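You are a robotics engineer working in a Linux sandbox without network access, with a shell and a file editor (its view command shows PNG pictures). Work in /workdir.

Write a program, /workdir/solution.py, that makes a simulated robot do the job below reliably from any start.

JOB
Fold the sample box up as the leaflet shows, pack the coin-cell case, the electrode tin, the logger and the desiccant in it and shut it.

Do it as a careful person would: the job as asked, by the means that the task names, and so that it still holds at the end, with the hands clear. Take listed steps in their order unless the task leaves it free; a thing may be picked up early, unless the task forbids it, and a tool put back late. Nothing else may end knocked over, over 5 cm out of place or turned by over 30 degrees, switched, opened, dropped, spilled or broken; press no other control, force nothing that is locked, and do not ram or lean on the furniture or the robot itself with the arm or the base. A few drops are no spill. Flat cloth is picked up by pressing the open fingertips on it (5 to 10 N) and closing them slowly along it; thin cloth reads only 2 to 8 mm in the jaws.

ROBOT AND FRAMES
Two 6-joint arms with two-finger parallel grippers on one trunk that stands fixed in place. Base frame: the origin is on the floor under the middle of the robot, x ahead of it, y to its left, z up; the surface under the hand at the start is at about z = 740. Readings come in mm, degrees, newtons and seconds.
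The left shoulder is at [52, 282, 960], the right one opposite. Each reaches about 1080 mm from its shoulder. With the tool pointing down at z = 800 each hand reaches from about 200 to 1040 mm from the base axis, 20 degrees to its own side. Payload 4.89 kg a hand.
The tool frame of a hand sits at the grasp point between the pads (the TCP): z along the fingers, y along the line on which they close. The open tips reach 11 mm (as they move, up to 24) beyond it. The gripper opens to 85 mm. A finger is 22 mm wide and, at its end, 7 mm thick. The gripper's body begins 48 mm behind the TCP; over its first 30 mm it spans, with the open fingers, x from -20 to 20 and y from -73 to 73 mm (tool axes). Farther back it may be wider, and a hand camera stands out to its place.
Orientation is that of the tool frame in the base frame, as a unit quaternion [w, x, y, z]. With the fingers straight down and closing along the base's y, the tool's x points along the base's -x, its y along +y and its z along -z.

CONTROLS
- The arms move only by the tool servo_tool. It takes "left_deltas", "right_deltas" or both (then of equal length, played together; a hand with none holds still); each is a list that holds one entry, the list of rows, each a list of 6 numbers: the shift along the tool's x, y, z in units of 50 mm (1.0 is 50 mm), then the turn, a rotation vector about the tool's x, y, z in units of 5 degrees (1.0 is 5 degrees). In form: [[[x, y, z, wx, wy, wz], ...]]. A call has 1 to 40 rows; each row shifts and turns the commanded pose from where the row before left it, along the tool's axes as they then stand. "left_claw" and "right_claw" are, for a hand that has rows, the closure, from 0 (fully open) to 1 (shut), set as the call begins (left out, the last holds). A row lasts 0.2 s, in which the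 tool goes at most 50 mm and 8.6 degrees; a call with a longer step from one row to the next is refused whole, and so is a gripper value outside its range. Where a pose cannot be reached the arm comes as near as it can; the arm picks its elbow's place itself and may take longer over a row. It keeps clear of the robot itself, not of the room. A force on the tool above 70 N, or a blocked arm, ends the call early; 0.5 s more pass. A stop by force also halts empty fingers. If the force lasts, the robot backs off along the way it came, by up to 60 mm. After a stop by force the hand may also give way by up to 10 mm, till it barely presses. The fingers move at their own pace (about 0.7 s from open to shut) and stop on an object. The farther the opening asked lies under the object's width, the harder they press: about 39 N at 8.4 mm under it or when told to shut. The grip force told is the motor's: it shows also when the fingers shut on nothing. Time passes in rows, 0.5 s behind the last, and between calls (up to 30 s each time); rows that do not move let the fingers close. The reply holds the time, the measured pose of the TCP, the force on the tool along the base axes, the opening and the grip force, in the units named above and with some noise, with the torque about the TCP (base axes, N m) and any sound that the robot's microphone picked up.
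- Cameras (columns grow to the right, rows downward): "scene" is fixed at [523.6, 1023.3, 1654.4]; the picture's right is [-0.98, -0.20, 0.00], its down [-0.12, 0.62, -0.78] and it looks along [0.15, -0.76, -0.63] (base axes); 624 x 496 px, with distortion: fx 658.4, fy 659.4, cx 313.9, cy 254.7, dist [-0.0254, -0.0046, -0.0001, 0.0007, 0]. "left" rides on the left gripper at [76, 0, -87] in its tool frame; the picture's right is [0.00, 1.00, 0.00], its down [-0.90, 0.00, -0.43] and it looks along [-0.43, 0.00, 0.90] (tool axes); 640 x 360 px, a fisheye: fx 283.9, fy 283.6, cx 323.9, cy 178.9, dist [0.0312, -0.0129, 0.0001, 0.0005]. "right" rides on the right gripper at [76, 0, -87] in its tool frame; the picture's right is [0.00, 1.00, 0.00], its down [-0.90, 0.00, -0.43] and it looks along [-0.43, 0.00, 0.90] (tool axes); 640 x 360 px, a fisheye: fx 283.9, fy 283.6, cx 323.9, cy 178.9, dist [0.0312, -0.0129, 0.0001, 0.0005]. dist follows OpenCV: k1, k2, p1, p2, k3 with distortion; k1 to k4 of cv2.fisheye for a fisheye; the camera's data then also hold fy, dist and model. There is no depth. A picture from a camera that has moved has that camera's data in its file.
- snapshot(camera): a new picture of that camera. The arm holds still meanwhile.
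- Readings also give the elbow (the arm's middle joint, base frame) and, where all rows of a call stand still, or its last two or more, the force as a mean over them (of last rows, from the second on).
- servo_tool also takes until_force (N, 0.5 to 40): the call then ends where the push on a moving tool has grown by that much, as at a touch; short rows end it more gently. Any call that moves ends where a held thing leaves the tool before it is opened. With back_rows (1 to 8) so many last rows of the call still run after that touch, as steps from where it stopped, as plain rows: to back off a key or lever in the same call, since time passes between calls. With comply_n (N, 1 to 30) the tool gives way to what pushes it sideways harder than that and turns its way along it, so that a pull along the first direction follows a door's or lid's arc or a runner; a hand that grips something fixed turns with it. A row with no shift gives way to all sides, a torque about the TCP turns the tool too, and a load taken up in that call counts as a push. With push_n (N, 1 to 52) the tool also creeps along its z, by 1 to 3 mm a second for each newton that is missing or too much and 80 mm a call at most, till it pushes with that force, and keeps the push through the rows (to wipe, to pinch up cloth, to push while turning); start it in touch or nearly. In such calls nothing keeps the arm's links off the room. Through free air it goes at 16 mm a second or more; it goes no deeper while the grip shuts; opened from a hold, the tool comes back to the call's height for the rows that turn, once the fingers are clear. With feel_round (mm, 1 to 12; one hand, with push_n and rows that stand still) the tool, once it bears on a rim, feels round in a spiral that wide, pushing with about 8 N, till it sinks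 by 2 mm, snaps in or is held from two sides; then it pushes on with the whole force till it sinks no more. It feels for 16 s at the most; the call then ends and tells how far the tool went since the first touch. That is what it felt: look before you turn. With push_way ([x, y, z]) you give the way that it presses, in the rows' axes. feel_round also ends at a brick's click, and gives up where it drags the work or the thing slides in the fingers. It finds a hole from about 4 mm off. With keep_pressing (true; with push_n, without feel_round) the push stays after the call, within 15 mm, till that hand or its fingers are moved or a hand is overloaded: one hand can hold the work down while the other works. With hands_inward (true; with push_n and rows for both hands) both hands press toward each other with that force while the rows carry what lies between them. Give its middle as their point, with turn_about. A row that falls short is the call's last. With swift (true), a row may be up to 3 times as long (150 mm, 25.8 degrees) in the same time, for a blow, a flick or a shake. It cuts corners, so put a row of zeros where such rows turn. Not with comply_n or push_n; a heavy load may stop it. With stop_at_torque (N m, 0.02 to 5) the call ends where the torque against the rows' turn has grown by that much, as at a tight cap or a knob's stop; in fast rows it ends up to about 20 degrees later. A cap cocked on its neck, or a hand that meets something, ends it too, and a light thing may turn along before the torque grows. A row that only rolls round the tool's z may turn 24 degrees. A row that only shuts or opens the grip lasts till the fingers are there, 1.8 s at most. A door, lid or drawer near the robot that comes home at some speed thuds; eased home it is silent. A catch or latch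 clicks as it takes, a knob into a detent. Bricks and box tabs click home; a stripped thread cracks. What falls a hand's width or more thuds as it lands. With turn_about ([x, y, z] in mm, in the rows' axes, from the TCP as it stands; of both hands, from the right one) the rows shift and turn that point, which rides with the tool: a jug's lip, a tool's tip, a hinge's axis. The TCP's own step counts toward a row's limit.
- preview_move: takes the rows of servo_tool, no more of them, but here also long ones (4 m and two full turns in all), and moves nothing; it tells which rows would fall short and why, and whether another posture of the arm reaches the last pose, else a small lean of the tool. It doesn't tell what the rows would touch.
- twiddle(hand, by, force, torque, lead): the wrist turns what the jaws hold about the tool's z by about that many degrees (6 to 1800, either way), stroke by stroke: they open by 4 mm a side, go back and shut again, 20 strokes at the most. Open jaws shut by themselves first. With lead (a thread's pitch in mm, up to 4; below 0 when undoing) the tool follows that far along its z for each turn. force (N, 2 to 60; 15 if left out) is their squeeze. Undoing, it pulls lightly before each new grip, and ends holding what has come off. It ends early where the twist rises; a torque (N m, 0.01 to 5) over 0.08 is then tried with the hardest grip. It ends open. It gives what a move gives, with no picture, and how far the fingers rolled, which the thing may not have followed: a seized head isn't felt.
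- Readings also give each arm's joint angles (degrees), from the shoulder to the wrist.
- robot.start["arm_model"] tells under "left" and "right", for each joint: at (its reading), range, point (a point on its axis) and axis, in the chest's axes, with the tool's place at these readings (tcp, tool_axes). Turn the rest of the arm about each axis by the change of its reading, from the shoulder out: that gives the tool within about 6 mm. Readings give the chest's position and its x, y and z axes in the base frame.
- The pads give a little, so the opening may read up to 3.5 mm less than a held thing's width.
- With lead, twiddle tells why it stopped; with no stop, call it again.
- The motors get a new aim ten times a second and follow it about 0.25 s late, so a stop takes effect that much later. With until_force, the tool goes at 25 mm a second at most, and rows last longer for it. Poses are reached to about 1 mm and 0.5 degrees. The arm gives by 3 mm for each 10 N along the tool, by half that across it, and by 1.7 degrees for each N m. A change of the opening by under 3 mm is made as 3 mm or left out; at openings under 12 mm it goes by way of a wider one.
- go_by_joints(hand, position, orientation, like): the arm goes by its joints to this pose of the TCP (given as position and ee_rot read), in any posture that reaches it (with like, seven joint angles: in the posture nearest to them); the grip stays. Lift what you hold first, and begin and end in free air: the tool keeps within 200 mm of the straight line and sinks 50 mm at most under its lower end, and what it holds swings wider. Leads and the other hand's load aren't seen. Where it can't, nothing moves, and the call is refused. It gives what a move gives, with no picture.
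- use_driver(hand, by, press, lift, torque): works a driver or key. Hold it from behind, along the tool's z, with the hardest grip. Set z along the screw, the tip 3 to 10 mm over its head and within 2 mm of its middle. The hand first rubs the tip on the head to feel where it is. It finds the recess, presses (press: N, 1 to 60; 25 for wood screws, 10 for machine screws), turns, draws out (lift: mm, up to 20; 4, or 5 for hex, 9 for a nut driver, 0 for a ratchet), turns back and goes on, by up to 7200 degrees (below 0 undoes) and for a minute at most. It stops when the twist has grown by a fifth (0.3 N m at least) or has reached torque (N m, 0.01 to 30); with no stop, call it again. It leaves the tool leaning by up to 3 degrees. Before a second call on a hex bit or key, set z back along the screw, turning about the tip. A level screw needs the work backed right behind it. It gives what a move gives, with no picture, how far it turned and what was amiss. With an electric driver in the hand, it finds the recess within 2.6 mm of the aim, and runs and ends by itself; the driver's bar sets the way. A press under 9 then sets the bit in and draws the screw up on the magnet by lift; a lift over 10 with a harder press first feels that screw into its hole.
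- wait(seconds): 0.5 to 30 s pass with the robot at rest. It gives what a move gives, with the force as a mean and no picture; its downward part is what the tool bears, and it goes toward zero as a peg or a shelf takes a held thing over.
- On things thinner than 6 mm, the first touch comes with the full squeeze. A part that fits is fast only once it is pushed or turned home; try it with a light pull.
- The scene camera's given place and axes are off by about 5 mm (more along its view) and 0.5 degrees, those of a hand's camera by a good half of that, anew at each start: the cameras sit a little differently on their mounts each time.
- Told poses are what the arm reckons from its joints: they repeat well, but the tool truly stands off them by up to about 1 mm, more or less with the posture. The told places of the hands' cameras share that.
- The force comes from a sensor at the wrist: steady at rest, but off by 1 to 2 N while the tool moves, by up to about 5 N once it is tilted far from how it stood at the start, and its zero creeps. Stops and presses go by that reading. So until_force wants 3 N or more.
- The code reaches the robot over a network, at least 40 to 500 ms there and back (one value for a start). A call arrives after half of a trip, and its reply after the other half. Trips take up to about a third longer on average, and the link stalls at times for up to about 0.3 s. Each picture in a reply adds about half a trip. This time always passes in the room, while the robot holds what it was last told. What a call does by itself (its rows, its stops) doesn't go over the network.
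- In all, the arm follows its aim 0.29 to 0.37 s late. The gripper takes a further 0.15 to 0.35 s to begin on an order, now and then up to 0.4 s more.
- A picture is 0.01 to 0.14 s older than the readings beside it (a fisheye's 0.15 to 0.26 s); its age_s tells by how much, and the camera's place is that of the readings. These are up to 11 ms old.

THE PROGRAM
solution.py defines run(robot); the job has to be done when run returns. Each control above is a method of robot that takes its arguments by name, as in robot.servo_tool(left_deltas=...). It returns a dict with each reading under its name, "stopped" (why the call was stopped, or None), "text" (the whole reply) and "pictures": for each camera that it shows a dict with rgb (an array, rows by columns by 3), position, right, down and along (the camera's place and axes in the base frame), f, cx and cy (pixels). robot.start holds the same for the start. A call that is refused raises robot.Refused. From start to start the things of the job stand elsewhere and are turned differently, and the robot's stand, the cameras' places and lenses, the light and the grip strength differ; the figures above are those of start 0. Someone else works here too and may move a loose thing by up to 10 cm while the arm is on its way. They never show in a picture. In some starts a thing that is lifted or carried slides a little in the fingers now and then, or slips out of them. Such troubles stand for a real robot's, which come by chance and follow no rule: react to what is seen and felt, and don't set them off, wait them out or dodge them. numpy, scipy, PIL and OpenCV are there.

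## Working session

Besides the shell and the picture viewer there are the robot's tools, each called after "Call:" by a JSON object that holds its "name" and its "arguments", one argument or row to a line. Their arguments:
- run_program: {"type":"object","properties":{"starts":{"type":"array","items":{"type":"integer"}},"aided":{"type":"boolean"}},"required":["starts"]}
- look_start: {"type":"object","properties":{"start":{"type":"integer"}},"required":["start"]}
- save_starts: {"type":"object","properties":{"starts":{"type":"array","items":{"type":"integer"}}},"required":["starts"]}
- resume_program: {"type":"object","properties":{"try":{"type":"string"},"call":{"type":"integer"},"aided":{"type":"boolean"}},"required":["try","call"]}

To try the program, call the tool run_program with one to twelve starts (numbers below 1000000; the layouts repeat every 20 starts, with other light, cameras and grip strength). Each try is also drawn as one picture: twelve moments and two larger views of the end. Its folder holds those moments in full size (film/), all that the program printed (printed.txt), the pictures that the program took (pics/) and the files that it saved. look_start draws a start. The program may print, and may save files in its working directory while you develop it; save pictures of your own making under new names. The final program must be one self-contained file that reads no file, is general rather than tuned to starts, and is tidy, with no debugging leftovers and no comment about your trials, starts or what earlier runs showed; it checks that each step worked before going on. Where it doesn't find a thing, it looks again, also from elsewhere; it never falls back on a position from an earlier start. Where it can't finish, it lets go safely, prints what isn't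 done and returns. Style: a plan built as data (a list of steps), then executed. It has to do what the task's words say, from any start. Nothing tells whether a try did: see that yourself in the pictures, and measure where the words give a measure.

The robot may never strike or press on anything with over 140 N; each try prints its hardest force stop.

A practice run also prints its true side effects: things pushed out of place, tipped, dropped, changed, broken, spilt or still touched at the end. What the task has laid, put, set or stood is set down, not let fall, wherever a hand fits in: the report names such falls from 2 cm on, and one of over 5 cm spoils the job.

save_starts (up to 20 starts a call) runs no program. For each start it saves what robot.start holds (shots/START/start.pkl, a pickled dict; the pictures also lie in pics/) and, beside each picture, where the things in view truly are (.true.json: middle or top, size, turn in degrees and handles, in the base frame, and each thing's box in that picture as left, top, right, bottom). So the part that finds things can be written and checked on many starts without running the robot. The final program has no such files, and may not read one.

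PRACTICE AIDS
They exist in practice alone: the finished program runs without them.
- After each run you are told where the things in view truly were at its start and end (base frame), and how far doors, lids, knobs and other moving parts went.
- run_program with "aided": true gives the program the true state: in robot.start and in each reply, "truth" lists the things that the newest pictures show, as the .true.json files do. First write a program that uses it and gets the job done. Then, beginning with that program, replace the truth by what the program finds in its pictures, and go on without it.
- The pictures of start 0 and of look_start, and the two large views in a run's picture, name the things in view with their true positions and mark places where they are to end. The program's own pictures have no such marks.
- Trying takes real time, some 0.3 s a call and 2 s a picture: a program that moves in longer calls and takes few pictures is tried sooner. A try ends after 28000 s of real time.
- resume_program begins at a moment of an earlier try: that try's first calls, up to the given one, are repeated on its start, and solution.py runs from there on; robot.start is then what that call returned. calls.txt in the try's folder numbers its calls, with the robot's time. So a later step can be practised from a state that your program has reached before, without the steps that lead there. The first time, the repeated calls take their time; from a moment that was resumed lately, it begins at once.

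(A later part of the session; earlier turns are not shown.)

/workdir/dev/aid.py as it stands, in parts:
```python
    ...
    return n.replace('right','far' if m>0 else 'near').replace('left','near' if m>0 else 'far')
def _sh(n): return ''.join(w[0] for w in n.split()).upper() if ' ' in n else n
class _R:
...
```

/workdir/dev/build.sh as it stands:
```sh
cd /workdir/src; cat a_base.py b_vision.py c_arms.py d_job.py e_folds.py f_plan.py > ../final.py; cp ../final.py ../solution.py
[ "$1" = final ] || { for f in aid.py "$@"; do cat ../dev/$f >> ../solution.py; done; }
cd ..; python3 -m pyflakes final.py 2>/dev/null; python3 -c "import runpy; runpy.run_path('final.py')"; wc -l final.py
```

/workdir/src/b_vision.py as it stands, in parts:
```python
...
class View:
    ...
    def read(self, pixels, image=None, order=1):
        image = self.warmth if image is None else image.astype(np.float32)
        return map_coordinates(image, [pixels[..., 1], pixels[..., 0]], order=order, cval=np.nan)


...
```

```bash
cd /workdir; cat src/e_folds.py src/f_plan.py
```

```text
# ---------------------------------------------------------------- folding

def hold_down(job, hand, x, y, lean, gap, brace=0):
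    """Presses the box on the bench with open fingertips, the wrist leaning away from the other hand."""
    arms = job.arms
    bearing, other = (-90, job.back) if hand == job.front else (90, job.front)
    axes = tool(bearing, lean, bearing)
    arms.move(hand, [at(x, y, 130, axes), at(x, y, 90)], gap)
    job.confirm(other)
    arms.settle(hand)
    arms.move(hand, [at(x, y, 10, axes, 30), at(x, y, -14, step=8)])
    force = arms.force(hand)
    if force[2] < 15 or arms.tip(hand)[2] > 9:
        raise Trouble("the holding hand doesn't bear on the card")
    arms.pin(hand, Pose(vec(x, y, -14) + vec(force[0] + brace, force[1], 0) / arms.STIFFNESS, axes))


class Fold:
    """The poses of a hand that works on a panel of this length, which points out from its crease along the bench."""

    def __init__(self, crease, middle, out, length, axes):
        self.crease, self.middle, self.out, self.length, self.axes = crease, vec(*middle, 0), vec(*out, 0), length, axes

    def beside(self, distance, z, finger=0, yaw=0, roll=0, step=45):
        """The fingers' narrow sides face the crease, and the hand is turned about the corner of one finger."""
        corner, turned = np.cross(EZ, self.out) * 22 * finger, turn(EZ, yaw) @ turn(self.out, roll)
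        tip = self.middle + self.out * distance + EZ * z + corner - turned @ (corner - 11 * self.out)
        return Pose(tip, turned @ self.axes, step)

    def pushing(self, angle, radius, along=0, step=45):
        """The fingertips' edge lies on the panel's outer face."""
        distance, z = radius * cos(angle) + CARD / 2 * sin(angle), radius * sin(angle) + CARD / 2 * (1 - cos(angle))
        return Pose(self.beside(distance, z).tip + EY * along, self.axes, step)

    def pry(self, job, hand, bite=8):
        """Presses one finger against the panel's edge, lifts the edge by friction and slips the other one under.

        Gives the way that does the lifting, up to about 50 degrees.
        """
        arms, edge = job.arms, self.length
        inner = edge - bite
        arms.move(hand, [self.beside(edge + 8, 100, 1, 5), self.beside(edge + 8, 20, 1, 5)] + [self.beside(edge + 8, 14, 1, 5)] * 2, 30)
        arms.settle(hand)
        if job.angle(self.crease) > 12:
            return [self.beside(edge + 6, 3, step=8), self.beside(0.6 * edge, 0.35 * edge, step=12)]
        arms.move(hand, [self.beside(edge + 6, -1.5, 1, 5, step=5), self.beside(inner, -1.5, 1, 5, step=5)])
        for further in (4, 8):
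            if arms.force(hand) @ self.out < 6:
                arms.move(hand, [self.beside(inner - further, -1.5, 1, 5)])
        offset = (arms.tip(hand) - self.beside(edge, 0, 1, 5).tip) @ self.out
        if arms.force(hand) @ self.out < 4 or abs(offset) > 9:
            arms.move(hand, [self.beside(edge + 10, 3, 1, 5, step=8)])
            raise Trouble(f"the finger didn't find the edge of the {self.crease}")
        job.adopt(job.box.changed((*job.box.world(offset * self.out)[:2], job.box.pose[2])))
        way = [self.beside(inner, -1.5, 1, 5), self.beside(inner, 7, 1, 5, 8), self.beside(inner, 0, -1, -3, 8)]
        for angle, ease, twist in ((16, 0, 1), (26, 1, 0.5), (36, 3, 0), (48, 5, 0)):
            way.append(self.beside((inner + ease) * cos(angle), edge * sin(angle) - 7, -1, -3 * twist, 8 * twist))
        return way


def fold_side(job):
    """Folds the roomier of the sides that are still down, far enough over for it to spring back upright."""
    arms, hand = job.arms, job.back
    spots = {side: [(s * x, y, 0) for x, y in rectangle(135, 168, -30, 40)] for side, s in SIDES.items()}
    down = [side for side in SIDES if job.angle(f"{side} side") < SIDE_UP]
    side = max(down, key=lambda side: min(job.bench.room(job.box.world(spots[side])).min(), 8))
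    if clear_away(job, [(job.box, Area(spots[side]))]):
        job.look(TRAY)
    s = SIDES[side]
    hold_down(job, job.front, -18 * s, -35, 25, 52, brace=8 * s)
    job.expected = {f"{side} side": 90, f"{side} back ear": -34, f"{side} front ear": -34}
    fold = Fold(f"{side} side", (84 * s, 5), (s, 0), 51, tool())
    way = fold.pry(job, hand)
    arms.move(hand, way + [Pose(fold.beside(12, 32).tip + 10 * EY, tool(), 12), fold.pushing(115, 38, 25, 12)])
    arms.move(hand, [fold.pushing(angle, 42, 25) for angle in (130, 140, 147, 155)], gap=0)
    x, _, z = arms.tip(hand)
    reached = np.degrees(np.arctan2(z - 1.4, x * s - 95)) + 2.3
    arms.move(hand, [fold.pushing(155 + np.clip(1.1 * (154 - reached), -4, 8), 42, 25)] * 22)
    arms.move(hand, [fold.pushing(125, 42, 25), at(115 * s, 30, 50), at(120 * s, 30, 90)], gap=12)


def fold_ear(job, side, end):
    """Sweeps an ear in and presses it toward its side; at the front, sets that side upright again."""
    arms, s, e = job.arms, SIDES[side], ENDS[end]
    if end == "back":
        hand = job.back
        hold_down(job, job.front, 0, -35, 25, 56)
    else:
        hand = job.front
        hold_down(job, job.back, 0, 25, 20, 70)
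    job.expected = {f"{side} {end} ear": 87, f"{side} side": 86}

    def spot(x, y, z=17, step=45):
        return at(x * s, y * e, z, tool(), step)

    arms.move(hand, [spot(136, 106, 100)] + [spot(136, 106, 75)] * 2, gap=0)
    arms.settle(hand)
    sweep = [spot(*xy) for xy in ((122, 124), (98, 128), (72, 124), (52, 106), (46, 80), (48, 62))]
    arms.move(hand, [spot(136, 106, step=30), *sweep] + [spot(58, 60, step=6)] * 15)
    arms.move(hand, [spot(44, 66), spot(42, 100), spot(45, 115, 45), spot(60, 115, 75)], gap=10)
    if end == "front":
        nudge = [spot(118, 55, 80), spot(118, 55, 36)] + [spot(95, 55, 36, 8)] * 3 + [spot(112, 55, 36, 8), spot(112, 55, 80)]
        arms.move(hand, nudge, gap=14)


def fold_front_wall(job):
    """Stands the front wall up against the ears and breaks the crease of the wall top over them."""
    arms, hand = job.arms, job.front
    hold_down(job, job.back, 0, 25, 20, 70)
    job.expected = {"front wall": 49, "wall top": 34, "inner wall": 1}
    fold = Fold("front wall", (0, -89), (0, -1), 107, tool(-90))
    way = fold.pry(job, hand, bite=6)
    way += [fold.beside(50, 85, step=20), fold.beside(25, 90, step=15), fold.beside(2, 92, step=12)]
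    way += [fold.beside(-43 * sin(angle), 54 + 43 * cos(angle)) for angle in (15, 30, 45, 60, 72, 80)]
    arms.move(hand, way + way[-1:] * 10)
    arms.move(hand, [fold.beside(-20, 95), fold.beside(20, 115), fold.beside(75, 100)])


def roll_front_wall(job):
    """Rolls the inner wall over between the open fingers, squeezes the two walls together and clicks the tabs home."""
    arms, hand = job.arms, job.front
    hold_down(job, job.back, 0, 25, 20, 70)
    job.expected = {"front wall": 89, "wall top": 89, "inner wall": 90}

    def outer_finger(y, z, lean, gap=44, step=5):
        axes = tool(180, lean, -90)
        return Pose(vec(0, y, z) + vec(0, cos(lean), sin(lean)) * gap / 2 + axes[:, 2] * tips_drawn_back(gap), axes, step)

    arms.move(hand, [at(0, -200, 150, tool(180, 30, -90)), outer_finger(-174, 45, 50, step=45)], gap=44)
    arms.settle(hand)
    arms.move(hand, [outer_finger(-154, 32, 50, step=45), outer_finger(-99, 42, 50, step=15)])
    for way in (((-99, 35, 42),), ((-97, 29, 34),), ((-94, 24, 26), (-91, 16, 15))):
        arms.move(hand, [outer_finger(*spot) for spot in way])
    arms.move(hand, [outer_finger(-91, 14, 8, 22, 45)] * 2, gap=22)
    arms.move(hand, [at(0, -82, 15, tool())] * 3 + [at(0, -83, 18), at(0, -85, 22)] + [at(0, -86, 23)] * 2, gap=0)
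    y = arms.tip(hand)[1]
    arms.move(hand, [at(0, y, 3, step=5)])
    arms.move(hand, [at(0, y, 17)] * 3 + [at(0, y, 70)], gap=30)
    arms.move(hand, [at(0, y, 70)] * 2 + [at(0, y, 56), at(0, y, 43, step=5)], gap=0)
    arms.move(hand, [at(0, y, 100)], gap=20)


def fold_wing(job, side):
    """Folds a wing nearly flat on the lid, so that it springs back to just past upright."""
    arms, hand, s = job.arms, job.back, SIDES[side]
    hold_down(job, job.front, -12 * s, 212, 21, 46, brace=8 * s)
    job.expected = {f"{side} wing": 95}
    fold = Fold(f"{side} wing", (79.6 * s, 255), (s, 0), 42, tool())
    way = fold.pry(job, hand)
    arms.move(hand, way + [Pose(fold.beside(10, 26).tip + 8 * EY, tool(), 12), fold.pushing(115, 29, 13, 12)])
    arms.move(hand, [fold.pushing(angle, 33, 13) for angle in (130, 142, 153, 163) + (168,) * 24], gap=0)
    arms.move(hand, [fold.pushing(150, 33, 13), fold.pushing(125, 33, 13), at(111 * s, 268, 41), at(116 * s, 268, 90)], 12)


def fold_flap(job):
    """Folds the flap only a little past upright: it is to spring out against the front wall and keep the lid shut."""
    arms, hand = job.arms, job.back
    hold_down(job, job.front, 0, 205, 21, 50)
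    job.expected = {"flap": 52}
    fold = Fold("flap", (0, 308.2), (0, 1), 43, tool(90))
    arms.move(hand, fold.pry(job, hand) + [fold.beside(10, 26, step=12), fold.pushing(110, 30, step=12)])
    arms.move(hand, [at(0, 335, 30, step=15), at(0, 365, 42, step=15), at(0, 375, 70)], gap=40)


def fold_back_wall(job):
    """Takes the lid by its flap, stands the back wall up and lets it down again as far as it springs back."""
    arms, hand, flap = job.arms, job.back, job.angle("flap")
    hold_down(job, job.front, 0, -15, 27, 60)
    job.expected = {"back wall": 31, "lid": 0, "flap": flap}

    def pinch(angle, depth=21, step=45):
        slope, radius = angle + np.interp(angle, (38, 90), (flap, 38)), 219.2 + min(angle / 8, 2.5)
        tip = vec(0, 89 + radius * cos(angle) + depth * cos(slope), 1.4 + radius * sin(angle) + depth * sin(slope))
        return Pose(tip, tool(180, 90 - slope, 90), step)

    start = max(job.angle("back wall"), 0)
    arms.move(hand, [pinch(start, 120), pinch(start, 60)], gap=34)
    arms.settle(hand)
    arms.move(hand, [pinch(start, step=15)])
    arms.move(hand, [pinch(start)] * 3, gap=0)
    arms.move(hand, [pinch(angle) for angle in [*np.arange(start + 5, 88, 5), *[88] * 9]], carrying=True)
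    arms.move(hand, [pinch(angle) for angle in (*range(82, 39, -6), 38)], carrying=True)
    arms.move(hand, [pinch(38)] * 3 + [pinch(38, 70)], gap=40)


# ---------------------------------------------------------------- shutting

LID_LENGTH, HINGE_HEIGHT = 168, 52.7


def against_front_wall(y, z, step=45):
    """The front hand, leaning, with the edge of its fingertips at this point."""
    axes = tool(-90, 45, -90)
    return Pose(vec(0, y, z) + axes[:, 0] * 11 + axes[:, 2] * tips_drawn_back(50), axes, step)


def behind_lid(y, z, lean=40, offset=7, step=45):
    """The back hand, open by 70 mm, with the inner face of its front finger this far behind a point."""
    axes = tool(180, lean, 90)
    return Pose(vec(0, y, z) + (35 + offset) * vec(0, cos(lean), -sin(lean)) + axes[:, 2] * tips_drawn_back(70), axes, step)


def on_lid(opening, radius, step=45):
    y, z = 89 - radius * cos(opening), HINGE_HEIGHT + radius * sin(opening)
    return behind_lid(y + CARD / 2 * sin(opening), z + CARD / 2 * cos(opening), step=step)


def astride_hinge(opening, y, step):
    """One finger of the back hand on the back wall, the other one on the lid."""
    lean = opening + np.degrees(np.arcsin((1.4 - 2 * sin(opening) + 11 * cos(opening)) / 70))
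    return behind_lid(y, 41.7, lean, -70, step)


def astride_flap(opening, beyond, hinge, lift=0, tilt=23, step=45):
    """One finger of the front hand, open by 60 mm, on the lid; the other one lower and this far beyond its edge."""
    forward, up = vec(0, -cos(opening), sin(opening)), vec(0, sin(opening), cos(opening))
    axes = tool(180, tilt - opening, -90)
    middle = forward * (LID_LENGTH + beyond - 30 * cos(tilt)) + up * (CARD / 2 + lift - 30 * sin(tilt))
    return Pose(vec(0, hinge, HINGE_HEIGHT) + middle + axes[:, 2] * tips_drawn_back(60), axes, step)


def shut_lid(job):
    """The back hand brings the lid down; the front hand takes it over, tucks the flap in and presses it home."""
    arms, back, front = job.arms, job.back, job.front
    arms.move(front, [against_front_wall(-130, 150), against_front_wall(-115, 70)], gap=50)
    job.confirm(back)
    job.expected = {"back wall": 88, "lid": 92, "flap": 86}
    arms.settle(front)
    arms.move(front, [against_front_wall(-110, 46), against_front_wall(-91.5, 46, 10)])
    arms.move(back, [behind_lid(340, 260), behind_lid(340, 95)], gap=70)
    arms.settle(back)
    arc = [behind_lid(89 + 205 * cos(a) + 1.4 * sin(a), 1.4 + 205 * sin(a) - 1.4 * cos(a)) for a in range(26, 91, 8)]
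    arms.move(back, [behind_lid(290, 85), *arc])
    arms.move(back, [on_lid(80, 140), on_lid(70, 125), on_lid(60, 110), on_lid(50, 96)])
    arms.move(back, [on_lid(44, 88), on_lid(38, 80, 10), astride_hinge(30, 93, 8), astride_hinge(24, 91.5, 6)], swing=3)

    arms.move(front, [against_front_wall(-125, 46, 15), at(0, -170, 130, tool(-135, 30, -90)),
                      astride_flap(24, 50, 89, 50), astride_flap(24, 32, 89, 22)], gap=60)
    arms.settle(front)
    arms.move_both({front: [astride_flap(24, 32, 89, 8, step=8), astride_flap(22, 30, 88, step=5)],
                    back: [astride_hinge(24, 88, 1)]})
    arms.move(back, [behind_lid(87.5, 47, 46, -70)], swing=4)
    for opening, beyond, hinge, step in ((21, 10, 86, 7), (20, 0, 85, 5), (19, -7, 84, 5)):
        arms.move_both({front: [astride_flap(opening, beyond, hinge, step=step)],
                        back: [behind_lid(hinge - 0.5, 47, 46, -70, 0.5)]}, swing=4)
    arms.move(front, [astride_flap(14, -7, 84, step=5), astride_flap(9.5, -7, 84, step=5)])
    arms.move(front, [astride_flap(9.5, 4, 84, step=5), astride_flap(9, 9, 84, tilt=14, step=5)], swing=3)
    arms.move(front, [astride_flap(a, 10, 84, tilt=a + 3) for a in (7, 5, 3, 1) + (-1.5,) * 8])

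    tip = arms.aim(back).tip
    arms.move(back, [Pose(tip + (0, 6, 2), step=3), Pose(tip + (0, 40, 30), step=15), Pose(tip + (0, 100, 130))])
    arms.move(front, [arms.above(front, 64, step=3), arms.above(front, 120)])


# ---------------------------------------------------------------- the plan

# The focus is the Y on which the looks are centred; with room, the box is first put where the fingers can get at it.
Step = namedtuple("Step", "name action arguments done focus room")

TRAY, LID, WHOLE = 15, 170, 60
SIDE_UP = 75
TRIES = 4


def folded(least):
    return lambda job: all(job.angle(crease) >= angle for crease, angle in least.items())


def sides_up(count):
    return lambda job: sum(job.angle(f"{side} side") >= SIDE_UP for side in SIDES) >= count


def is_packed(thing):
    return lambda job: job.packed(thing)


def is_shut(job):
    return job.angle("back wall") > 83 and job.angle("back wall") + job.angle("lid") > 177.5


PLAN = [
    Step("fold up one side", fold_side, (), sides_up(1), TRAY, False),
    Step("fold up the other side", fold_side, (), sides_up(2), TRAY, True),
    *[Step(f"fold in the {side} {end} ear", fold_ear, (side, end), folded({f"{side} {end} ear": 72}), TRAY, True)
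      for end in ("back", "front") for side in ("near", "far")],
    Step("fold up the front wall", fold_front_wall, (), folded({"front wall": 35, "wall top": 20}), TRAY, True),
    Step("roll the inner wall over", roll_front_wall, (), folded({"front wall": 82, "wall top": 70, "inner wall": 70}), TRAY, True),
    *[Step(f"fold up the {side} wing", fold_wing, (side,), folded({f"{side} wing": 90}), LID, True) for side in SIDES],
    Step("fold up the flap", fold_flap, (), folded({"flap": 38}), LID, True),
    Step("fold up the back wall", fold_back_wall, (), folded({"back wall": 20}), LID, False),
    *[Step(f"pack the {thing.name}", pack, (thing,), is_packed(thing), WHOLE, False) for thing in THINGS],
    Step("shut the lid", shut_lid, (), is_shut, WHOLE, False),
]


def attempt(job, name, action, *arguments):
    try:
        action(*arguments)
    except (Trouble, job.robot.Refused) as trouble:
        print(f"{name}: {trouble}")
        return False
    return True


def work(job, step):
    if step.room:
        make_room(job, step.focus)
    step.action(job, *step.arguments)


def carry_out(job, step, focus):
    """Works on a step till a look shows it done."""
    for _ in range(TRIES):
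        if step.done(job):
            return True
        if focus != step.focus:
            attempt(job, step.name, job.look, step.focus)
            focus = step.focus
        attempt(job, step.name, work, job, step)
        if not any(attempt(job, step.name, job.look, step.focus) for _ in range(2)):
            return False
    return step.done(job)


def run(robot):
    job = Job(robot)
    left_to_do = list(PLAN)
    if any(attempt(job, "survey", job.survey) for _ in range(2)):
        focus = None
        while left_to_do and carry_out(job, left_to_do[0], focus):
            focus = left_to_do.pop(0).focus
    attempt(job, "clear the hands", job.lift_hands, 220)
    print("Not done: " + "; ".join(step.name for step in left_to_do) if left_to_do else "The box is packed and shut.")
```

```bash
cd /workdir; python3 - <<'E'
import re
p='dev/aid.py'; s=open(p).read()
s=s.replace("def _sh(n): return ''.join(w[0] for w in n.split()).upper() if ' ' in n else n","def _sh(n): return {'far wing':'FWG','near wing':'NWG'}.get(n) or (''.join(w[0] for w in n.split()).upper() if ' ' in n else n)")
open(p,'w').write(s)
E
bash dev/build.sh; ls runs | tail -15; grep -n -A14 "far back ear" dev/log.txt | cut -c1-220 | head -60
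```

```text
1246 final.py
030_start12
031_start12
032_start12
033_start12
034_start12
035_start20
035_start21
035_start22
035_start23
035_start24
035_start25
035_start26
035_start27
035_start28
035_start29
98:STEP fold in the far back ear 54
99-   ! 55  
100-   m55 hover:759 |r [ -44.2 -255.9  100. ] e[-0. -0.  0.] F[0. 0. 0.] g85 box[-0. -0.] y-0 FS=90 NS=90 NBE=88 
101-   ! 56  
102-   m56 carry:783 |r [ -44.2 -255.9   30. ] e[-0. -0. -0.] F[0. 0. 0.] g69 box[-0. -0.] y-0 FS=90 NS=90 NBE=88 
103-   ! 57  
104-   m57 carry:784 |r [ -44.2 -255.9    4. ] e[-0. -0. -0.] F[0. 0. 0.] g69 box[-0. -0.] y-0 FS=90 NS=90 NBE=88 
105-   ! 58  
106-   m58 carry:786 |r [ -44.2 -255.9    4. ] e[0. 0. 0.] F[-0.  -0.1 -0.3] g53 box[-0. -0.] y-0 FS=90 NS=90 NBE=88 
107-   ! 59  
108-   m59 carry:793 |r [ -57.  -271.2   29.9] e[ 0.   0.  -0.1] F[-0.  -0.1 -0.3] g53 box[-0. -0.] y-0 FS=90 NS=90 NBE=88 
109-   ! 60  
110-   m60 set_down:771 |r [ -57.  -271.2   25.9] e[ 0.   0.  -0.1] F[-0.  -0.1 -0.3] g53 box[-0. -0.] y-0 FS=90 NS=90 NBE=88 
111-   ! 61 stopped: the force on the tool changed by as much as was asked 
112-   m61 set_down:773 |r [ -57.  -271.2    4. ] e[0. 0. 0.] F[-0.  -0.1 -0.3] g53 box[-0. -0.] y-0 FS=90 NS=90 NBE=88 
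```

Call:
{"name": "run_program", "arguments": {
  "starts": [30,31,32,33,36],
  "aided": true
}}

```text
start 30: the program ran to its end; ended at 801 s after 411 calls; force stops 0; side effects: none; picture: runs/036_start30/film.png
truly, at the start (base frame, mm): sample box middle [585.0, 16.0, 741.0], turned 45.0 degrees; coin-cell case middle [730.0, -367.0, 748.0], turned -123.0 degrees; sample box inside top [584.0, 17.0, 743.0], turned 45.0 degrees; electrode tin middle [463.0, -385.0, 749.0], turned 99.0 degrees; logger middle [859.0, 340.0, 748.0], turned -36.0 degrees; desiccant middle [615.0, 362.0, 748.0], turned -148.0 degrees; sample box left front ear middle [588.0, -143.0, 741.0], turned to -0.0 degrees (shut 90.0, open 0.0); sample box inner wall middle [706.0, -106.0, 741.0], turned to 0.0 degrees (shut 90.0, open 0.0); sample box wall top middle [686.0, -86.0, 741.0], turned to -0.0 degrees (shut 90.0, open 0.0); sample box front wall middle [666.0, -66.0, 741.0], turned to -0.0 degrees (shut 90.0, open 0.0); sample box right back ear middle [582.0, 174.0, 741.0], turned to 0.0 degrees (shut 90.0, open 0.0); sample box left side middle [507.0, -62.0, 741.0], turned to 0.0 degrees (shut 90.0, open 0.0); sample box right lid wing middle [495.0, 247.0, 741.0], turned to 0.0 degrees (shut 90.0, open 0.0); sample box right front ear middle [744.0, 11.0, 741.0], turned to -0.0 degrees (shut 90.0, open 0.0); sample box right side middle [663.0, 93.0, 741.0], turned to -0.0 degrees (shut 90.0, open 0.0)
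truly, at the end (base frame, mm): sample box middle [582.0, -100.0, 741.0], turned -4.0 degrees; sample box wall top middle [577.0, -186.0, 793.0], turned to 90.5 degrees (shut 90.0, open 0.0); sample box lid flap middle [577.0, -177.0, 772.0], turned to 87.5 degrees (shut 90.0, open 0.0); sample box front wall middle [577.0, -189.0, 767.0], turned to 89.4 degrees (shut 90.0, open 0.0); sample box inner wall middle [577.0, -182.0, 767.0], turned to 88.7 degrees (shut 90.0, open 0.0); sample box lid middle [583.0, -93.0, 793.0], turned to 92.1 degrees (shut 90.0, open 0.0); sample box left lid wing middle [504.0, -91.0, 773.0], turned to 91.9 degrees (shut 90.0, open 0.0); sample box left side middle [499.0, -94.0, 767.0], turned to 89.8 degrees (shut 90.0, open 0.0); sample box right side middle [666.0, -105.0, 767.0], turned to 89.9 degrees (shut 90.0, open 0.0); sample box back wall middle [588.0, -10.0, 767.0], turned to 87.5 degrees (shut 90.0, open 0.0); sample box left back ear middle [533.0, -10.0, 767.0], turned to 89.5 degrees (shut 90.0, open 0.0)
truly, parts that move: sample box left front ear turns from 90 (shut) to 0 (open) degrees: -0 at the start, -58.3 to 156.6 on the way, 89.6 at the end; sample box inner wall turns from 90 (shut) to 0 (open) degrees: 0 at the start, 0 to 109 on the way, 88.7 at the end; sample box wall top turns from 90 (shut) to 0 (open) degrees: -0 at the start, -0 to 98.2 on the way, 90.5 at the end; sample box front wall turns from 90 (shut) to 0 (open) degrees: -0 at the start, -0 to 90.5 on the way, 89.4 at the end; sample box right back ear turns from 90 (shut) to 0 (open) degrees: 0 at the start, -69.2 to 155.8 on the way, 89.5 at the end; sample box left side turns from 90 (shut) to 0 (open) degrees: 0 at the start, 0 to 154.8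 on the way, 89.8 at the end; sample box right lid wing turns from 90 (shut) to 0 (open) degrees: 0 at the start, 0 to 166.2 on the way, 95.8 at the end; sample box right front ear turns from 90 (shut) to 0 (open) degrees: -0 at the start, -69.2 to 152.7 on the way, 89.6 at the end
pack the coin-cell case: the coin-cell case doesn't show from close by
Not done: shut the lid

start 31: the program ran to its end; ended at 737 s after 379 calls; force stops 0; side effects: none; picture: runs/036_start31/film.png
truly, at the start (base frame, mm): sample box middle [655.0, 30.0, 741.0], turned 30.0 degrees; coin-cell case middle [852.0, -208.0, 748.0], turned 99.0 degrees; sample box inside top [654.0, 31.0, 743.0], turned 30.0 degrees; electrode tin middle [718.0, -229.0, 749.0], turned -131.0 degrees; logger middle [785.0, 531.0, 748.0], turned -12.0 degrees; desiccant middle [815.0, 343.0, 748.0], turned 111.0 degrees; sample box left front ear middle [616.0, -124.0, 741.0], turned to -0.0 degrees (shut 90.0, open 0.0); sample box wall top middle [726.0, -95.0, 741.0], turned to -0.0 degrees (shut 90.0, open 0.0); sample box inner wall middle [740.0, -120.0, 741.0], turned to -0.0 degrees (shut 90.0, open 0.0); sample box front wall middle [712.0, -70.0, 741.0], turned to -0.0 degrees (shut 90.0, open 0.0); sample box left side middle [560.0, -25.0, 741.0], turned to 0.0 degrees (shut 90.0, open 0.0); sample box lid middle [544.0, 225.0, 741.0], turned to 0.0 degrees (shut 90.0, open 0.0); sample box left lid wing middle [456.0, 179.0, 741.0], turned to 0.0 degrees (shut 90.0, open 0.0); sample box lid flap middle [493.0, 316.0, 741.0], turned to 0.0 degrees (shut 90.0, open 0.0); sample box right lid wing middle [629.0, 277.0, 741.0], turned to 0.0 degrees (shut 90.0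, open 0.0); sample box back wall middle [598.0, 129.0, 741.0], turned to -0.0 degrees (shut 90.0, open 0.0)
truly, at the end (base frame, mm): sample box middle [689.0, -20.0, 741.0], turned -3.0 degrees; coin-cell case middle [660.0, 10.0, 751.0], turned 178.0 degrees; sample box inside top [689.0, -18.0, 743.0], turned -3.0 degrees; electrode tin middle [715.0, -295.0, 749.0], turned -130.0 degrees; logger middle [785.0, 531.0, 748.0], turned -12.0 degrees; desiccant middle [815.0, 343.0, 748.0], turned 111.0 degrees; sample box lid flap middle [702.0, 260.0, 875.0], turned to 48.4 degrees (shut 90.0, open 0.0); sample box left lid wing middle [622.0, 181.0, 830.0], turned to 98.7 degrees (shut 90.0, open 0.0); sample box lid middle [699.0, 184.0, 812.0], turned to -0.5 degrees (shut 90.0, open 0.0); sample box right lid wing middle [776.0, 174.0, 830.0], turned to 95.6 degrees (shut 90.0, open 0.0); sample box wall top middle [686.0, -106.0, 793.0], turned to 88.8 degrees (shut 90.0, open 0.0); sample box front wall middle [685.0, -109.0, 767.0], turned to 89.4 degrees (shut 90.0, open 0.0); sample box inner wall middle [686.0, -102.0, 768.0], turned to 90.4 degrees (shut 90.0, open 0.0); sample box left side middle [605.0, -16.0, 767.0], turned to 89.8 degrees (shut 90.0, open 0.0); sample box back wall middle [694.0, 91.0, 755.0], turned to 31.5 degrees (shut 90.0, open 0.0); sample box right side middle [773.0, -24.0, 767.0], turned to 90.6 degrees (shut 90.0, open 0.0)
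truly, parts that move: sample box left front ear turns from 90 (shut) to 0 (open) degrees: -0 at the start, -52.5 to 152.9 on the way, 89.6 at the end; sample box wall top turns from 90 (shut) to 0 (open) degrees: -0 at the start, -0 to 98.3 on the way, 88.8 at the end; sample box inner wall turns from 90 (shut) to 0 (open) degrees: -0 at the start, -0 to 110.3 on the way, 90.4 at the end; sample box front wall turns from 90 (shut) to 0 (open) degrees: -0 at the start, -0 to 90.5 on the way, 89.4 at the end; sample box left side turns from 90 (shut) to 0 (open) degrees: 0 at the start, 0 to 153 on the way, 89.8 at the end; sample box lid turns from 90 (shut) to 0 (open) degrees: 0 at the start, -0.5 to 5.7 on the way, -0.5 at the end; sample box left lid wing turns from 90 (shut) to 0 (open) degrees: 0 at the start, 0 to 167.2 on the way, 98.7 at the end; sample box lid flap turns from 90 (shut) to 0 (open) degrees: 0 at the start, 0 to 107.4 on the way, 48.4 at the end
fold up the near wing: a pose is out of reach
pack the coin-cell case: stopped in row 7 (right hand): the held thing left the tool; the commanded pose is now the measured one
pack the coin-cell case: the coin-cell case is not in sight
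pack the coin-cell case: the coin-cell case is not in sight
Not done: pack the coin-cell case; pack the electrode tin; pack the logger; pack the desiccant; shut the lid

start 32: the program ran to its end; ended at 575 s after 343 calls; force stops 0; side effects: none; picture: runs/036_start32/film.png
truly, at the start (base frame, mm): sample box middle [535.0, -12.0, 741.0], turned -1.0 degrees; coin-cell case middle [697.0, -307.0, 748.0], turned 79.0 degrees; sample box inside top [535.0, -10.0, 743.0], turned -1.0 degrees; electrode tin middle [610.0, -288.0, 749.0], turned 47.0 degrees; logger middle [853.0, 273.0, 748.0], turned 90.0 degrees; desiccant middle [751.0, 183.0, 748.0], turned 65.0 degrees; sample box right lid wing middle [637.0, 215.0, 741.0], turned to 0.0 degrees (shut 90.0, open 0.0); sample box lid flap middle [538.0, 318.0, 741.0], turned to 0.0 degrees (shut 90.0, open 0.0); sample box lid middle [537.0, 213.0, 741.0], turned to 0.0 degrees (shut 90.0, open 0.0); sample box right back ear middle [646.0, 102.0, 741.0], turned to 0.0 degrees (shut 90.0, open 0.0); sample box inner wall middle [534.0, -184.0, 741.0], turned to -0.0 degrees (shut 90.0, open 0.0); sample box right front ear middle [644.0, -128.0, 741.0], turned to -0.0 degrees (shut 90.0, open 0.0); sample box back wall middle [536.0, 103.0, 741.0], turned to -0.0 degrees (shut 90.0, open 0.0); sample box left lid wing middle [438.0, 217.0, 741.0], turned to 0.0 degrees (shut 90.0, open 0.0); sample box wall top middle [534.0, -155.0, 741.0], turned to -0.0 degrees (shut 90.0, open 0.0); sample box front wall middle [534.0, -126.0, 741.0], turned to -0.0 degrees (shut 90.0, open 0.0)
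truly, at the end (base frame, mm): sample box middle [589.0, -24.0, 741.0], turned -3.0 degrees; coin-cell case middle [697.0, -307.0, 748.0], turned 79.0 degrees; sample box inside top [589.0, -22.0, 743.0], turned -3.0 degrees; electrode tin middle [610.0, -288.0, 749.0], turned 47.0 degrees; logger middle [853.0, 273.0, 748.0], turned 90.0 degrees; desiccant middle [800.0, 182.0, 748.0], turned 65.0 degrees; sample box lid flap middle [605.0, 257.0, 875.0], turned to 46.8 degrees (shut 90.0, open 0.0); sample box left lid wing middle [521.0, 178.0, 830.0], turned to 92.1 degrees (shut 90.0, open 0.0); sample box lid middle [600.0, 181.0, 811.0], turned to -0.4 degrees (shut 90.0, open 0.0); sample box right lid wing middle [677.0, 169.0, 830.0], turned to 95.5 degrees (shut 90.0, open 0.0); sample box wall top middle [584.0, -110.0, 793.0], turned to 88.8 degrees (shut 90.0, open 0.0); sample box front wall middle [584.0, -113.0, 767.0], turned to 89.4 degrees (shut 90.0, open 0.0); sample box inner wall middle [584.0, -106.0, 767.0], turned to 90.4 degrees (shut 90.0, open 0.0); sample box left side middle [505.0, -19.0, 767.0], turned to 89.9 degrees (shut 90.0, open 0.0); sample box right side middle [673.0, -29.0, 767.0], turned to 89.9 degrees (shut 90.0, open 0.0); sample box back wall middle [595.0, 87.0, 755.0], turned to 31.4 degrees (shut 90.0, open 0.0)
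truly, parts that move: sample box right lid wing turns from 90 (shut) to 0 (open) degrees: 0 at the start, 0 to 164.8 on the way, 95.5 at the end; sample box lid flap turns from 90 (shut) to 0 (open) degrees: 0 at the start, 0 to 106.5 on the way, 46.8 at the end; sample box lid turns from 90 (shut) to 0 (open) degrees: 0 at the start, -0.4 to 5.5 on the way, -0.4 at the end; sample box right back ear turns from 90 (shut) to 0 (open) degrees: 0 at the start, -68 to 152.5 on the way, 85.8 at the end; sample box inner wall turns from 90 (shut) to 0 (open) degrees: -0 at the start, -0 to 109 on the way, 90.4 at the end; sample box right front ear turns from 90 (shut) to 0 (open) degrees: -0 at the start, -68.1 to 154.3 on the way, 89.6 at the end; sample box back wall turns from 90 (shut) to 0 (open) degrees: -0 at the start, -0.1 to 83.6 on the way, 31.4 at the end; sample box left lid wing turns from 90 (shut) to 0 (open) degrees: 0 at the start, 0 to 159.4 on the way, 92.1 at the end
pack the coin-cell case: the coin-cell case doesn't show from close by
pack the coin-cell case: the coin-cell case doesn't show from close by
pack the coin-cell case: the coin-cell case doesn't show from close by
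pack the coin-cell case: the coin-cell case doesn't show from close by
Not done: pack the coin-cell case; pack the electrode tin; pack the logger; pack the desiccant; shut the lid

start 33: the program ran to its end; ended at 636 s after 387 calls; force stops 0; side effects: none; picture: runs/036_start33/film.png
truly, at the start (base frame, mm): sample box middle [644.0, 6.0, 741.0], turned 22.0 degrees; coin-cell case middle [662.0, -271.0, 748.0], turned -76.0 degrees; sample box inside top [643.0, 7.0, 743.0], turned 22.0 degrees; electrode tin middle [584.0, -242.0, 749.0], turned -93.0 degrees; logger middle [642.0, 444.0, 748.0], turned 94.0 degrees; desiccant middle [738.0, 236.0, 748.0], turned 44.0 degrees; sample box left front ear middle [585.0, -142.0, 741.0], turned to -0.0 degrees (shut 90.0, open 0.0); sample box inner wall middle [708.0, -154.0, 741.0], turned to -0.0 degrees (shut 90.0, open 0.0); sample box right lid wing middle [650.0, 254.0, 741.0], turned to 0.0 degrees (shut 90.0, open 0.0); sample box lid middle [559.0, 214.0, 741.0], turned to 0.0 degrees (shut 90.0, open 0.0); sample box wall top middle [698.0, -127.0, 741.0], turned to -0.0 degrees (shut 90.0, open 0.0); sample box front wall middle [687.0, -101.0, 741.0], turned to -0.0 degrees (shut 90.0, open 0.0); sample box lid flap middle [520.0, 311.0, 741.0], turned to 0.0 degrees (shut 90.0, open 0.0); sample box back wall middle [601.0, 112.0, 741.0], turned to -0.0 degrees (shut 90.0, open 0.0); sample box right back ear middle [702.0, 153.0, 741.0], turned to 0.0 degrees (shut 90.0, open 0.0); sample box left lid wing middle [466.0, 179.0, 741.0], turned to 0.0 degrees (shut 90.0, open 0.0)
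truly, at the end (base frame, mm): sample box middle [552.0, -25.0, 741.0], turned 2.0 degrees; coin-cell case middle [518.0, 3.0, 751.0], turned 2.0 degrees; sample box inside top [552.0, -24.0, 743.0], turned 2.0 degrees; electrode tin middle [562.0, -296.0, 749.0], turned -94.0 degrees; logger middle [642.0, 444.0, 748.0], turned 94.0 degrees; desiccant middle [738.0, 236.0, 748.0], turned 44.0 degrees; sample box lid flap middle [540.0, 256.0, 875.0], turned to 47.6 degrees (shut 90.0, open 0.0); sample box left lid wing middle [465.0, 169.0, 830.0], turned to 93.6 degrees (shut 90.0, open 0.0); sample box lid middle [543.0, 179.0, 811.0], turned to -0.4 degrees (shut 90.0, open 0.0); sample box right lid wing middle [621.0, 175.0, 830.0], turned to 95.4 degrees (shut 90.0, open 0.0); sample box wall top middle [556.0, -111.0, 793.0], turned to 89.1 degrees (shut 90.0, open 0.0); sample box left front ear middle [501.0, -114.0, 767.0], turned to 89.6 degrees (shut 90.0, open 0.0); sample box front wall middle [556.0, -115.0, 767.0], turned to 89.4 degrees (shut 90.0, open 0.0); sample box inner wall middle [555.0, -107.0, 767.0], turned to 90.1 degrees (shut 90.0, open 0.0); sample box left side middle [468.0, -29.0, 767.0], turned to 89.9 degrees (shut 90.0, open 0.0); sample box back wall middle [547.0, 86.0, 755.0], turned to 31.3 degrees (shut 90.0, open 0.0)
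truly, parts that move: sample box left front ear turns from 90 (shut) to 0 (open) degrees: -0 at the start, -66.9 to 155.3 on the way, 89.6 at the end; sample box inner wall turns from 90 (shut) to 0 (open) degrees: -0 at the start, -0 to 108.9 on the way, 90.1 at the end; sample box right lid wing turns from 90 (shut) to 0 (open) degrees: 0 at the start, 0 to 164.2 on the way, 95.4 at the end; sample box lid turns from 90 (shut) to 0 (open) degrees: 0 at the start, -0.4 to 5.6 on the way, -0.4 at the end; sample box wall top turns from 90 (shut) to 0 (open) degrees: -0 at the start, -0 to 98.1 on the way, 89.1 at the end; sample box front wall turns from 90 (shut) to 0 (open) degrees: -0 at the start, -0 to 90.5 on the way, 89.4 at the end; sample box lid flap turns from 90 (shut) to 0 (open) degrees: 0 at the start, 0 to 107.3 on the way, 47.6 at the end; sample box back wall turns from 90 (shut) to 0 (open) degrees: -0 at the start, -0.1 to 83.8 on the way, 31.3 at the end
pack the coin-cell case: the coin-cell case is not in sight
pack the coin-cell case: the coin-cell case is not in sight
pack the coin-cell case: the coin-cell case is not in sight
Not done: pack the coin-cell case; pack the electrode tin; pack the logger; pack the desiccant; shut the lid

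start 36: the program ran to its end; ended at 598 s after 362 calls; force stops 0; side effects: none; picture: runs/036_start36/film.png
truly, at the start (base frame, mm): sample box middle [623.0, 8.0, 741.0], turned 25.0 degrees; coin-cell case middle [652.0, -409.0, 748.0], turned -141.0 degrees; sample box inside top [622.0, 10.0, 743.0], turned 25.0 degrees; electrode tin middle [480.0, -306.0, 749.0], turned 38.0 degrees; logger middle [650.0, 451.0, 748.0], turned 112.0 degrees; desiccant middle [576.0, 415.0, 748.0], turned 166.0 degrees; sample box right lid wing middle [616.0, 256.0, 741.0], turned to 0.0 degrees (shut 90.0, open 0.0); sample box lid middle [527.0, 211.0, 741.0], turned to 0.0 degrees (shut 90.0, open 0.0); sample box lid flap middle [482.0, 306.0, 741.0], turned to 0.0 degrees (shut 90.0, open 0.0); sample box right back ear middle [673.0, 158.0, 741.0], turned to 0.0 degrees (shut 90.0, open 0.0); sample box back wall middle [574.0, 112.0, 741.0], turned to -0.0 degrees (shut 90.0, open 0.0); sample box left lid wing middle [436.0, 171.0, 741.0], turned to 0.0 degrees (shut 90.0, open 0.0); sample box inner wall middle [697.0, -148.0, 741.0], turned to -0.0 degrees (shut 90.0, open 0.0); sample box wall top middle [685.0, -122.0, 741.0], turned to -0.0 degrees (shut 90.0, open 0.0); sample box left back ear middle [475.0, 65.0, 741.0], turned to 0.0 degrees (shut 90.0, open 0.0); sample box front wall middle [672.0, -96.0, 741.0], turned to -0.0 degrees (shut 90.0, open 0.0)
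truly, at the end (base frame, mm): sample box middle [616.0, -21.0, 741.0], turned -1.0 degrees; coin-cell case middle [586.0, 8.0, 751.0], turned 179.0 degrees; sample box inside top [616.0, -19.0, 743.0], turned -1.0 degrees; electrode tin middle [480.0, -306.0, 749.0], turned 38.0 degrees; logger middle [650.0, 451.0, 748.0], turned 112.0 degrees; desiccant middle [576.0, 415.0, 748.0], turned 166.0 degrees; sample box lid flap middle [622.0, 260.0, 875.0], turned to 48.1 degrees (shut 90.0, open 0.0); sample box left lid wing middle [540.0, 178.0, 830.0], turned to 90.1 degrees (shut 90.0, open 0.0); sample box lid middle [620.0, 184.0, 811.0], turned to -0.6 degrees (shut 90.0, open 0.0); sample box right lid wing middle [697.0, 175.0, 830.0], turned to 95.3 degrees (shut 90.0, open 0.0); sample box wall top middle [614.0, -107.0, 793.0], turned to 87.8 degrees (shut 90.0, open 0.0); sample box front wall middle [614.0, -110.0, 767.0], turned to 89.4 degrees (shut 90.0, open 0.0); sample box inner wall middle [614.0, -103.0, 768.0], turned to 91.3 degrees (shut 90.0, open 0.0); sample box left front ear middle [559.0, -106.0, 767.0], turned to 89.6 degrees (shut 90.0, open 0.0); sample box left side middle [532.0, -19.0, 767.0], turned to 90.0 degrees (shut 90.0, open 0.0); sample box back wall middle [618.0, 90.0, 755.0], turned to 31.4 degrees (shut 90.0, open 0.0)
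truly, parts that move: sample box right lid wing turns from 90 (shut) to 0 (open) degrees: 0 at the start, 0 to 164.1 on the way, 95.3 at the end; sample box lid turns from 90 (shut) to 0 (open) degrees: 0 at the start, -0.6 to 5.5 on the way, -0.6 at the end; sample box lid flap turns from 90 (shut) to 0 (open) degrees: 0 at the start, 0 to 107.3 on the way, 48.1 at the end; sample box right back ear turns from 90 (shut) to 0 (open) degrees: 0 at the start, -63.2 to 155.2 on the way, 88 at the end; sample box back wall turns from 90 (shut) to 0 (open) degrees: -0 at the start, -0.1 to 84.3 on the way, 31.4 at the end; sample box left lid wing turns from 90 (shut) to 0 (open) degrees: 0 at the start, 0 to 155.8 on the way, 90.1 at the end; sample box inner wall turns from 90 (shut) to 0 (open) degrees: -0 at the start, -0 to 108.8 on the way, 91.3 at the end; sample box wall top turns from 90 (shut) to 0 (open) degrees: -0 at the start, -0 to 98.1 on the way, 87.8 at the end
pack the coin-cell case: the coin-cell case is not in sight
pack the coin-cell case: the coin-cell case is not in sight
pack the coin-cell case: the coin-cell case is not in sight
Not done: pack the coin-cell case; pack the electrode tin; pack the logger; pack the desiccant; shut the lid
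```

```bash
cd /workdir; ls runs/036_start30 | head -8; grep -E "^STEP|look|TROUBLE|things off|confirm|   !" runs/036_start30/log.txt | cut -c1-200 | sed 's/| true box/|/' | awk '!/confirm/' | cut -c1-170
```

```text
calls.txt
film
film.png
log.txt
pics
printed.txt
solution.py
state021.pkl
  look 21 t30 [584.2  15.2  44.8] q0.94  |[1.2 0. ] y0 
STEP fold up one side 21
   ! 31 stopped in row 5 (right hand): the held thing left the tool; the commanded pose is now the measured one
  look 36 t67 [583.9  15.7  45. ] q0.92 FS=92/91 FBE=-36/-36 FFE=-39/-36 |[ 1.  -0.5] y0 FBE=-36 FFE=-36 FS=91 
STEP fold up the other side 36
  look 47 t89 [590.6 -60.5   0.1] q0.98  |[0.4 0.5] y-0 FBE=-36 FFE=-36 FS=90 
   ! 57 stopped in row 5 (right hand): the held thing left the tool; the commanded pose is now the measured one
  look 62 t122 [590.7 -61.4  -0.7] q0.96 NS=90/89 NBE=-28/-29 NFE=-29/-29 |[0.3 0.4] y-0 NFE=-29 FBE=-36 NS=89 FFE=-36 FS=90 NBE=-29 
STEP fold in the near back ear 62
   ! 69 stopped in row 5 (right hand): the held thing left the tool; the commanded pose is now the measured one
  look 74 t149 [592.5 -63.4  -1.5] q0.96 NBE=90/89 NS=81/81 |[0.5 0.4] y-1 NFE=-29 FBE=-36 NS=81 FFE=-36 FS=90 NBE=89 
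STEP fold in the far back ear 74
   ! 81 stopped in row 5 (right hand): the held thing left the tool; the commanded pose is now the measured one
  look 86 t176 [591.3 -64.1  -0.9] q0.99 FBE=89/89 FS=85/84 |[0.7 0.1] y-0 NFE=-29 FBE=89 NS=81 FFE=-36 FS=84 NBE=89 
STEP fold in the near front ear 86
   ! 94 stopped in row 5 (left hand): the held thing left the tool; the commanded pose is now the measured one
  look 99 t203 [591.3 -63.7  -0.8] q1.00 NFE=89/88 NS=90/89 |[1.7 0.8] y-0 NFE=88 FBE=89 NS=89 FFE=-36 FS=84 NBE=89 
STEP fold in the far front ear 99
   ! 107 stopped in row 5 (left hand): the held thing left the tool; the commanded pose is now the measured one
  look 112 t233 [591.4 -63.9  -0.9] q1.00 FFE=87/86 FS=92/92 |[1.6 0.9] y-0 NFE=88 FBE=89 NS=89 FFE=86 FS=92 NBE=89 
STEP fold up the front wall 112
   ! 120 stopped in row 5 (left hand): the held thing left the tool; the commanded pose is now the measured one
  look 125 t263 [591.7 -62.3  -0.8] q0.96 FW=47/48 WT=37/33 IW=2/4 |[1.3 0.3] y-0 NFE=88 IW=4 WT=33 FW=48 FBE=89 NS=89 FFE=87 FS=90 NBE=89 
STEP roll the inner wall over 125
   ! 135 stopped in row 3 (right hand): the held thing left the tool; the commanded pose is now the measured one
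   ! 138  heard: click, click
   ! 141 stopped in row 5 (left hand): the held thing left the tool; the commanded pose is now the measured one
  look 146 t301 [592.7 -62.5  -0.8] q0.98 FW=90/89 WT=77/91 IW=99/88 |[0.2 0.5] y-0 NFE=90 IW=88 WT=91 FW=89 FBE=89 NS=90 FFE=90 FS=90 NBE=89 
  look 151 t307 [593.2 -62.6  -0.7] q0.97  |[-0.2  0.6] y-0 NFE=90 IW=88 WT=91 FW=89 FBE=89 NS=90 FFE=90 FS=90 NBE=89 
STEP fold up the far wing 151
   ! 160 stopped in row 5 (right hand): the held thing left the tool; the commanded pose is now the measured one
  look 165 t340 [594.6 -63.7  -0.4] q0.96 FWG=98/97 |[0.4 0.7] y-1 NFE=90 IW=88 WT=91 FW=89 FBE=89 NS=90 FWG=97 FFE=90 FS=90 NBE=89 
STEP fold up the near wing 165
   ! 174 stopped in row 5 (right hand): the held thing left the tool; the commanded pose is now the measured one
  look 179 t374 [584.4 -65.8  -3.6] q0.98 NWG=93/92 |[0.6 0.8] y-0 NFE=90 IW=88 WT=91 FW=89 FBE=89 NS=90 FWG=97 FFE=90 FS=90 NWG=92 NBE=89 
STEP fold up the flap 179
   ! 187 stopped in row 5 (right hand): the held thing left the tool; the commanded pose is now the measured one
  look 192 t401 [584.3 -68.8  -3.6] q0.97 flap=51/52 |[-0.3  0.8] y-0 NFE=90 IW=88 WT=91 FW=89 FBE=89 NS=90 FWG=97 FFE=90 FS=90 flap=52 NWG=92 NBE=89 
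STEP fold up the back wall 192
   ! 202 stopped in row 5 (right hand): the held thing left the tool; the commanded pose is now the measured one
  look 207 t435 [584.3 -69.   -3.7] q0.96 BW=31/84 lid=0/-0 flap=48/48 |[-0.4  0.9] y-0 NFE=90 IW=88 WT=91 FW=89 FBE=89 NS=90 FWG=97 FFE=90 FS=90 flap=48 BW=84 NWG=92 NBE
  look 212 t441 [584.2 -68.7  -3.7] q0.96  |[-0.2  0.7] y-0 NFE=90 IW=88 WT=91 FW=89 FBE=89 NS=90 FWG=97 FFE=90 FS=90 flap=48 BW=84 NWG=92 NBE=89 
STEP pack the coin-cell case 212
  TROUBLE 236 Trouble("the coin-cell case doesn't show from close by")
  look 241 t480 [584.  -68.8  -3.7] q0.96  |[-0.   0.8] y-0 NFE=90 IW=88 WT=91 FW=89 FBE=89 NS=90 FWG=97 FFE=90 FS=90 flap=48 BW=31 NWG=92 NBE=89 
STEP pack the coin-cell case 241
   ! 261 stopped in row 5 (right hand): the force on the tool changed by as much as was asked; the commanded pose now l
  look 268 t523 [584.1 -68.6  -3.7] q0.96  |[-0.1  0.6] y-0 NFE=90 IW=88 WT=91 FW=89 FBE=89 NS=90 FWG=97 FFE=90 FS=90 flap=48 BW=31 NWG=92 NBE=89 
STEP pack the electrode tin 268
   ! 276 stopped in row 5 (right hand): the force on the tool changed by as much as was asked; the commanded pose now l
  look 283 t550 [584.  -68.6  -3.7] q0.97  |[-0.1  0.6] y-0 NFE=90 IW=88 WT=91 FW=89 FBE=89 NS=90 FWG=97 FFE=90 FS=90 flap=48 BW=31 NWG=92 NBE=89 
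STEP pack the logger 283
   ! 291 stopped in row 5 (left hand): the force on the tool changed by as much as was asked; the commanded pose now li
  look 298 t580 [584.2 -68.8  -3.7] q0.96  |[-0.2  0.8] y-0 NFE=90 IW=88 WT=91 FW=89 FBE=89 NS=90 FWG=97 FFE=90 FS=90 flap=48 BW=31 NWG=92 NBE=89 
STEP pack the desiccant 298
   ! 306 stopped in row 5 (left hand): the force on the tool changed by as much as was asked; the commanded pose now li
  look 313 t609 [584.  -68.7  -3.7] q0.96  |[0.  0.7] y-0 NFE=90 IW=88 WT=91 FW=89 FBE=89 NS=90 FWG=97 FFE=90 FS=90 flap=48 BW=31 NWG=92 NBE=89 
STEP shut the lid 313
   ! 327 stopped in row 4 (right hand): the held thing left the tool; the commanded pose is now the measured one
   ! 332 stopped in row 3 (right hand): the held thing left the tool; the commanded pose is now the measured one
  look 338 t657 [583.6 -77.9  -3.8] q0.91 BW=87/88 lid=88/92 flap=68/88 |[ 0.4 -0.1] y-0 NFE=90 IW=89 WT=91 FW=89 FBE=90 NS=90 FWG=96 FFE=90 FS=90 lid=92 flap=88 BW=88 NW
     things off coi[-0.3  8.3] ele[-0.7  9.1] log[-0.2 11.3] des[ 1.  10.8]
STEP shut the lid 338
   ! 356 stopped in row 3 (right hand): the held thing left the tool; the commanded pose is now the measured one
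  look 362 t704 [582.4 -85.3  -3.8] q0.92 BW=87/88 lid=88/92 flap=68/88 |[1.5 0.4] y-0 NFE=90 IW=89 WT=90 FW=89 FBE=90 NS=90 FWG=96 FFE=90 FS=90 lid=92 flap=88 BW=88 NWG=
     things off coi[ 0.7 15.3] ele[ 0.3 16.1] log[-0.2 11.3] des[ 2.  18.8]
STEP shut the lid 362
   ! 380 stopped in row 4 (right hand): the held thing left the tool; the commanded pose is now the measured one
  look 386 t752 [582.2 -92.7  -3.9] q0.91 BW=87/88 lid=89/92 flap=68/88 |[ 0.8 -0.3] y-0 NFE=90 IW=89 WT=90 FW=89 FBE=90 NS=90 FWG=96 FFE=90 FS=90 lid=92 flap=88 BW=88 NW
     things off coi[ 0.7 23.3] ele[ 0.3 24.1] log[-0.2 11.3] des[ 2.  25.8]
STEP shut the lid 386
   ! 404 stopped in row 3 (right hand): the held thing left the tool; the commanded pose is now the measured one
  look 410 t799 [581.3 -99.8  -3.8] q0.88 BW=86/88 lid=89/92 flap=67/88 |[ 0.7 -0.2] y-0 NFE=90 IW=89 WT=90 FW=89 FBE=90 NS=90 FWG=96 FFE=90 FS=90 lid=92 flap=88 BW=88 NW
     things off coi[ 1.7 30.3] ele[ 1.3 31.1] log[-0.2 11.3] des[ 3.  32.8]
```

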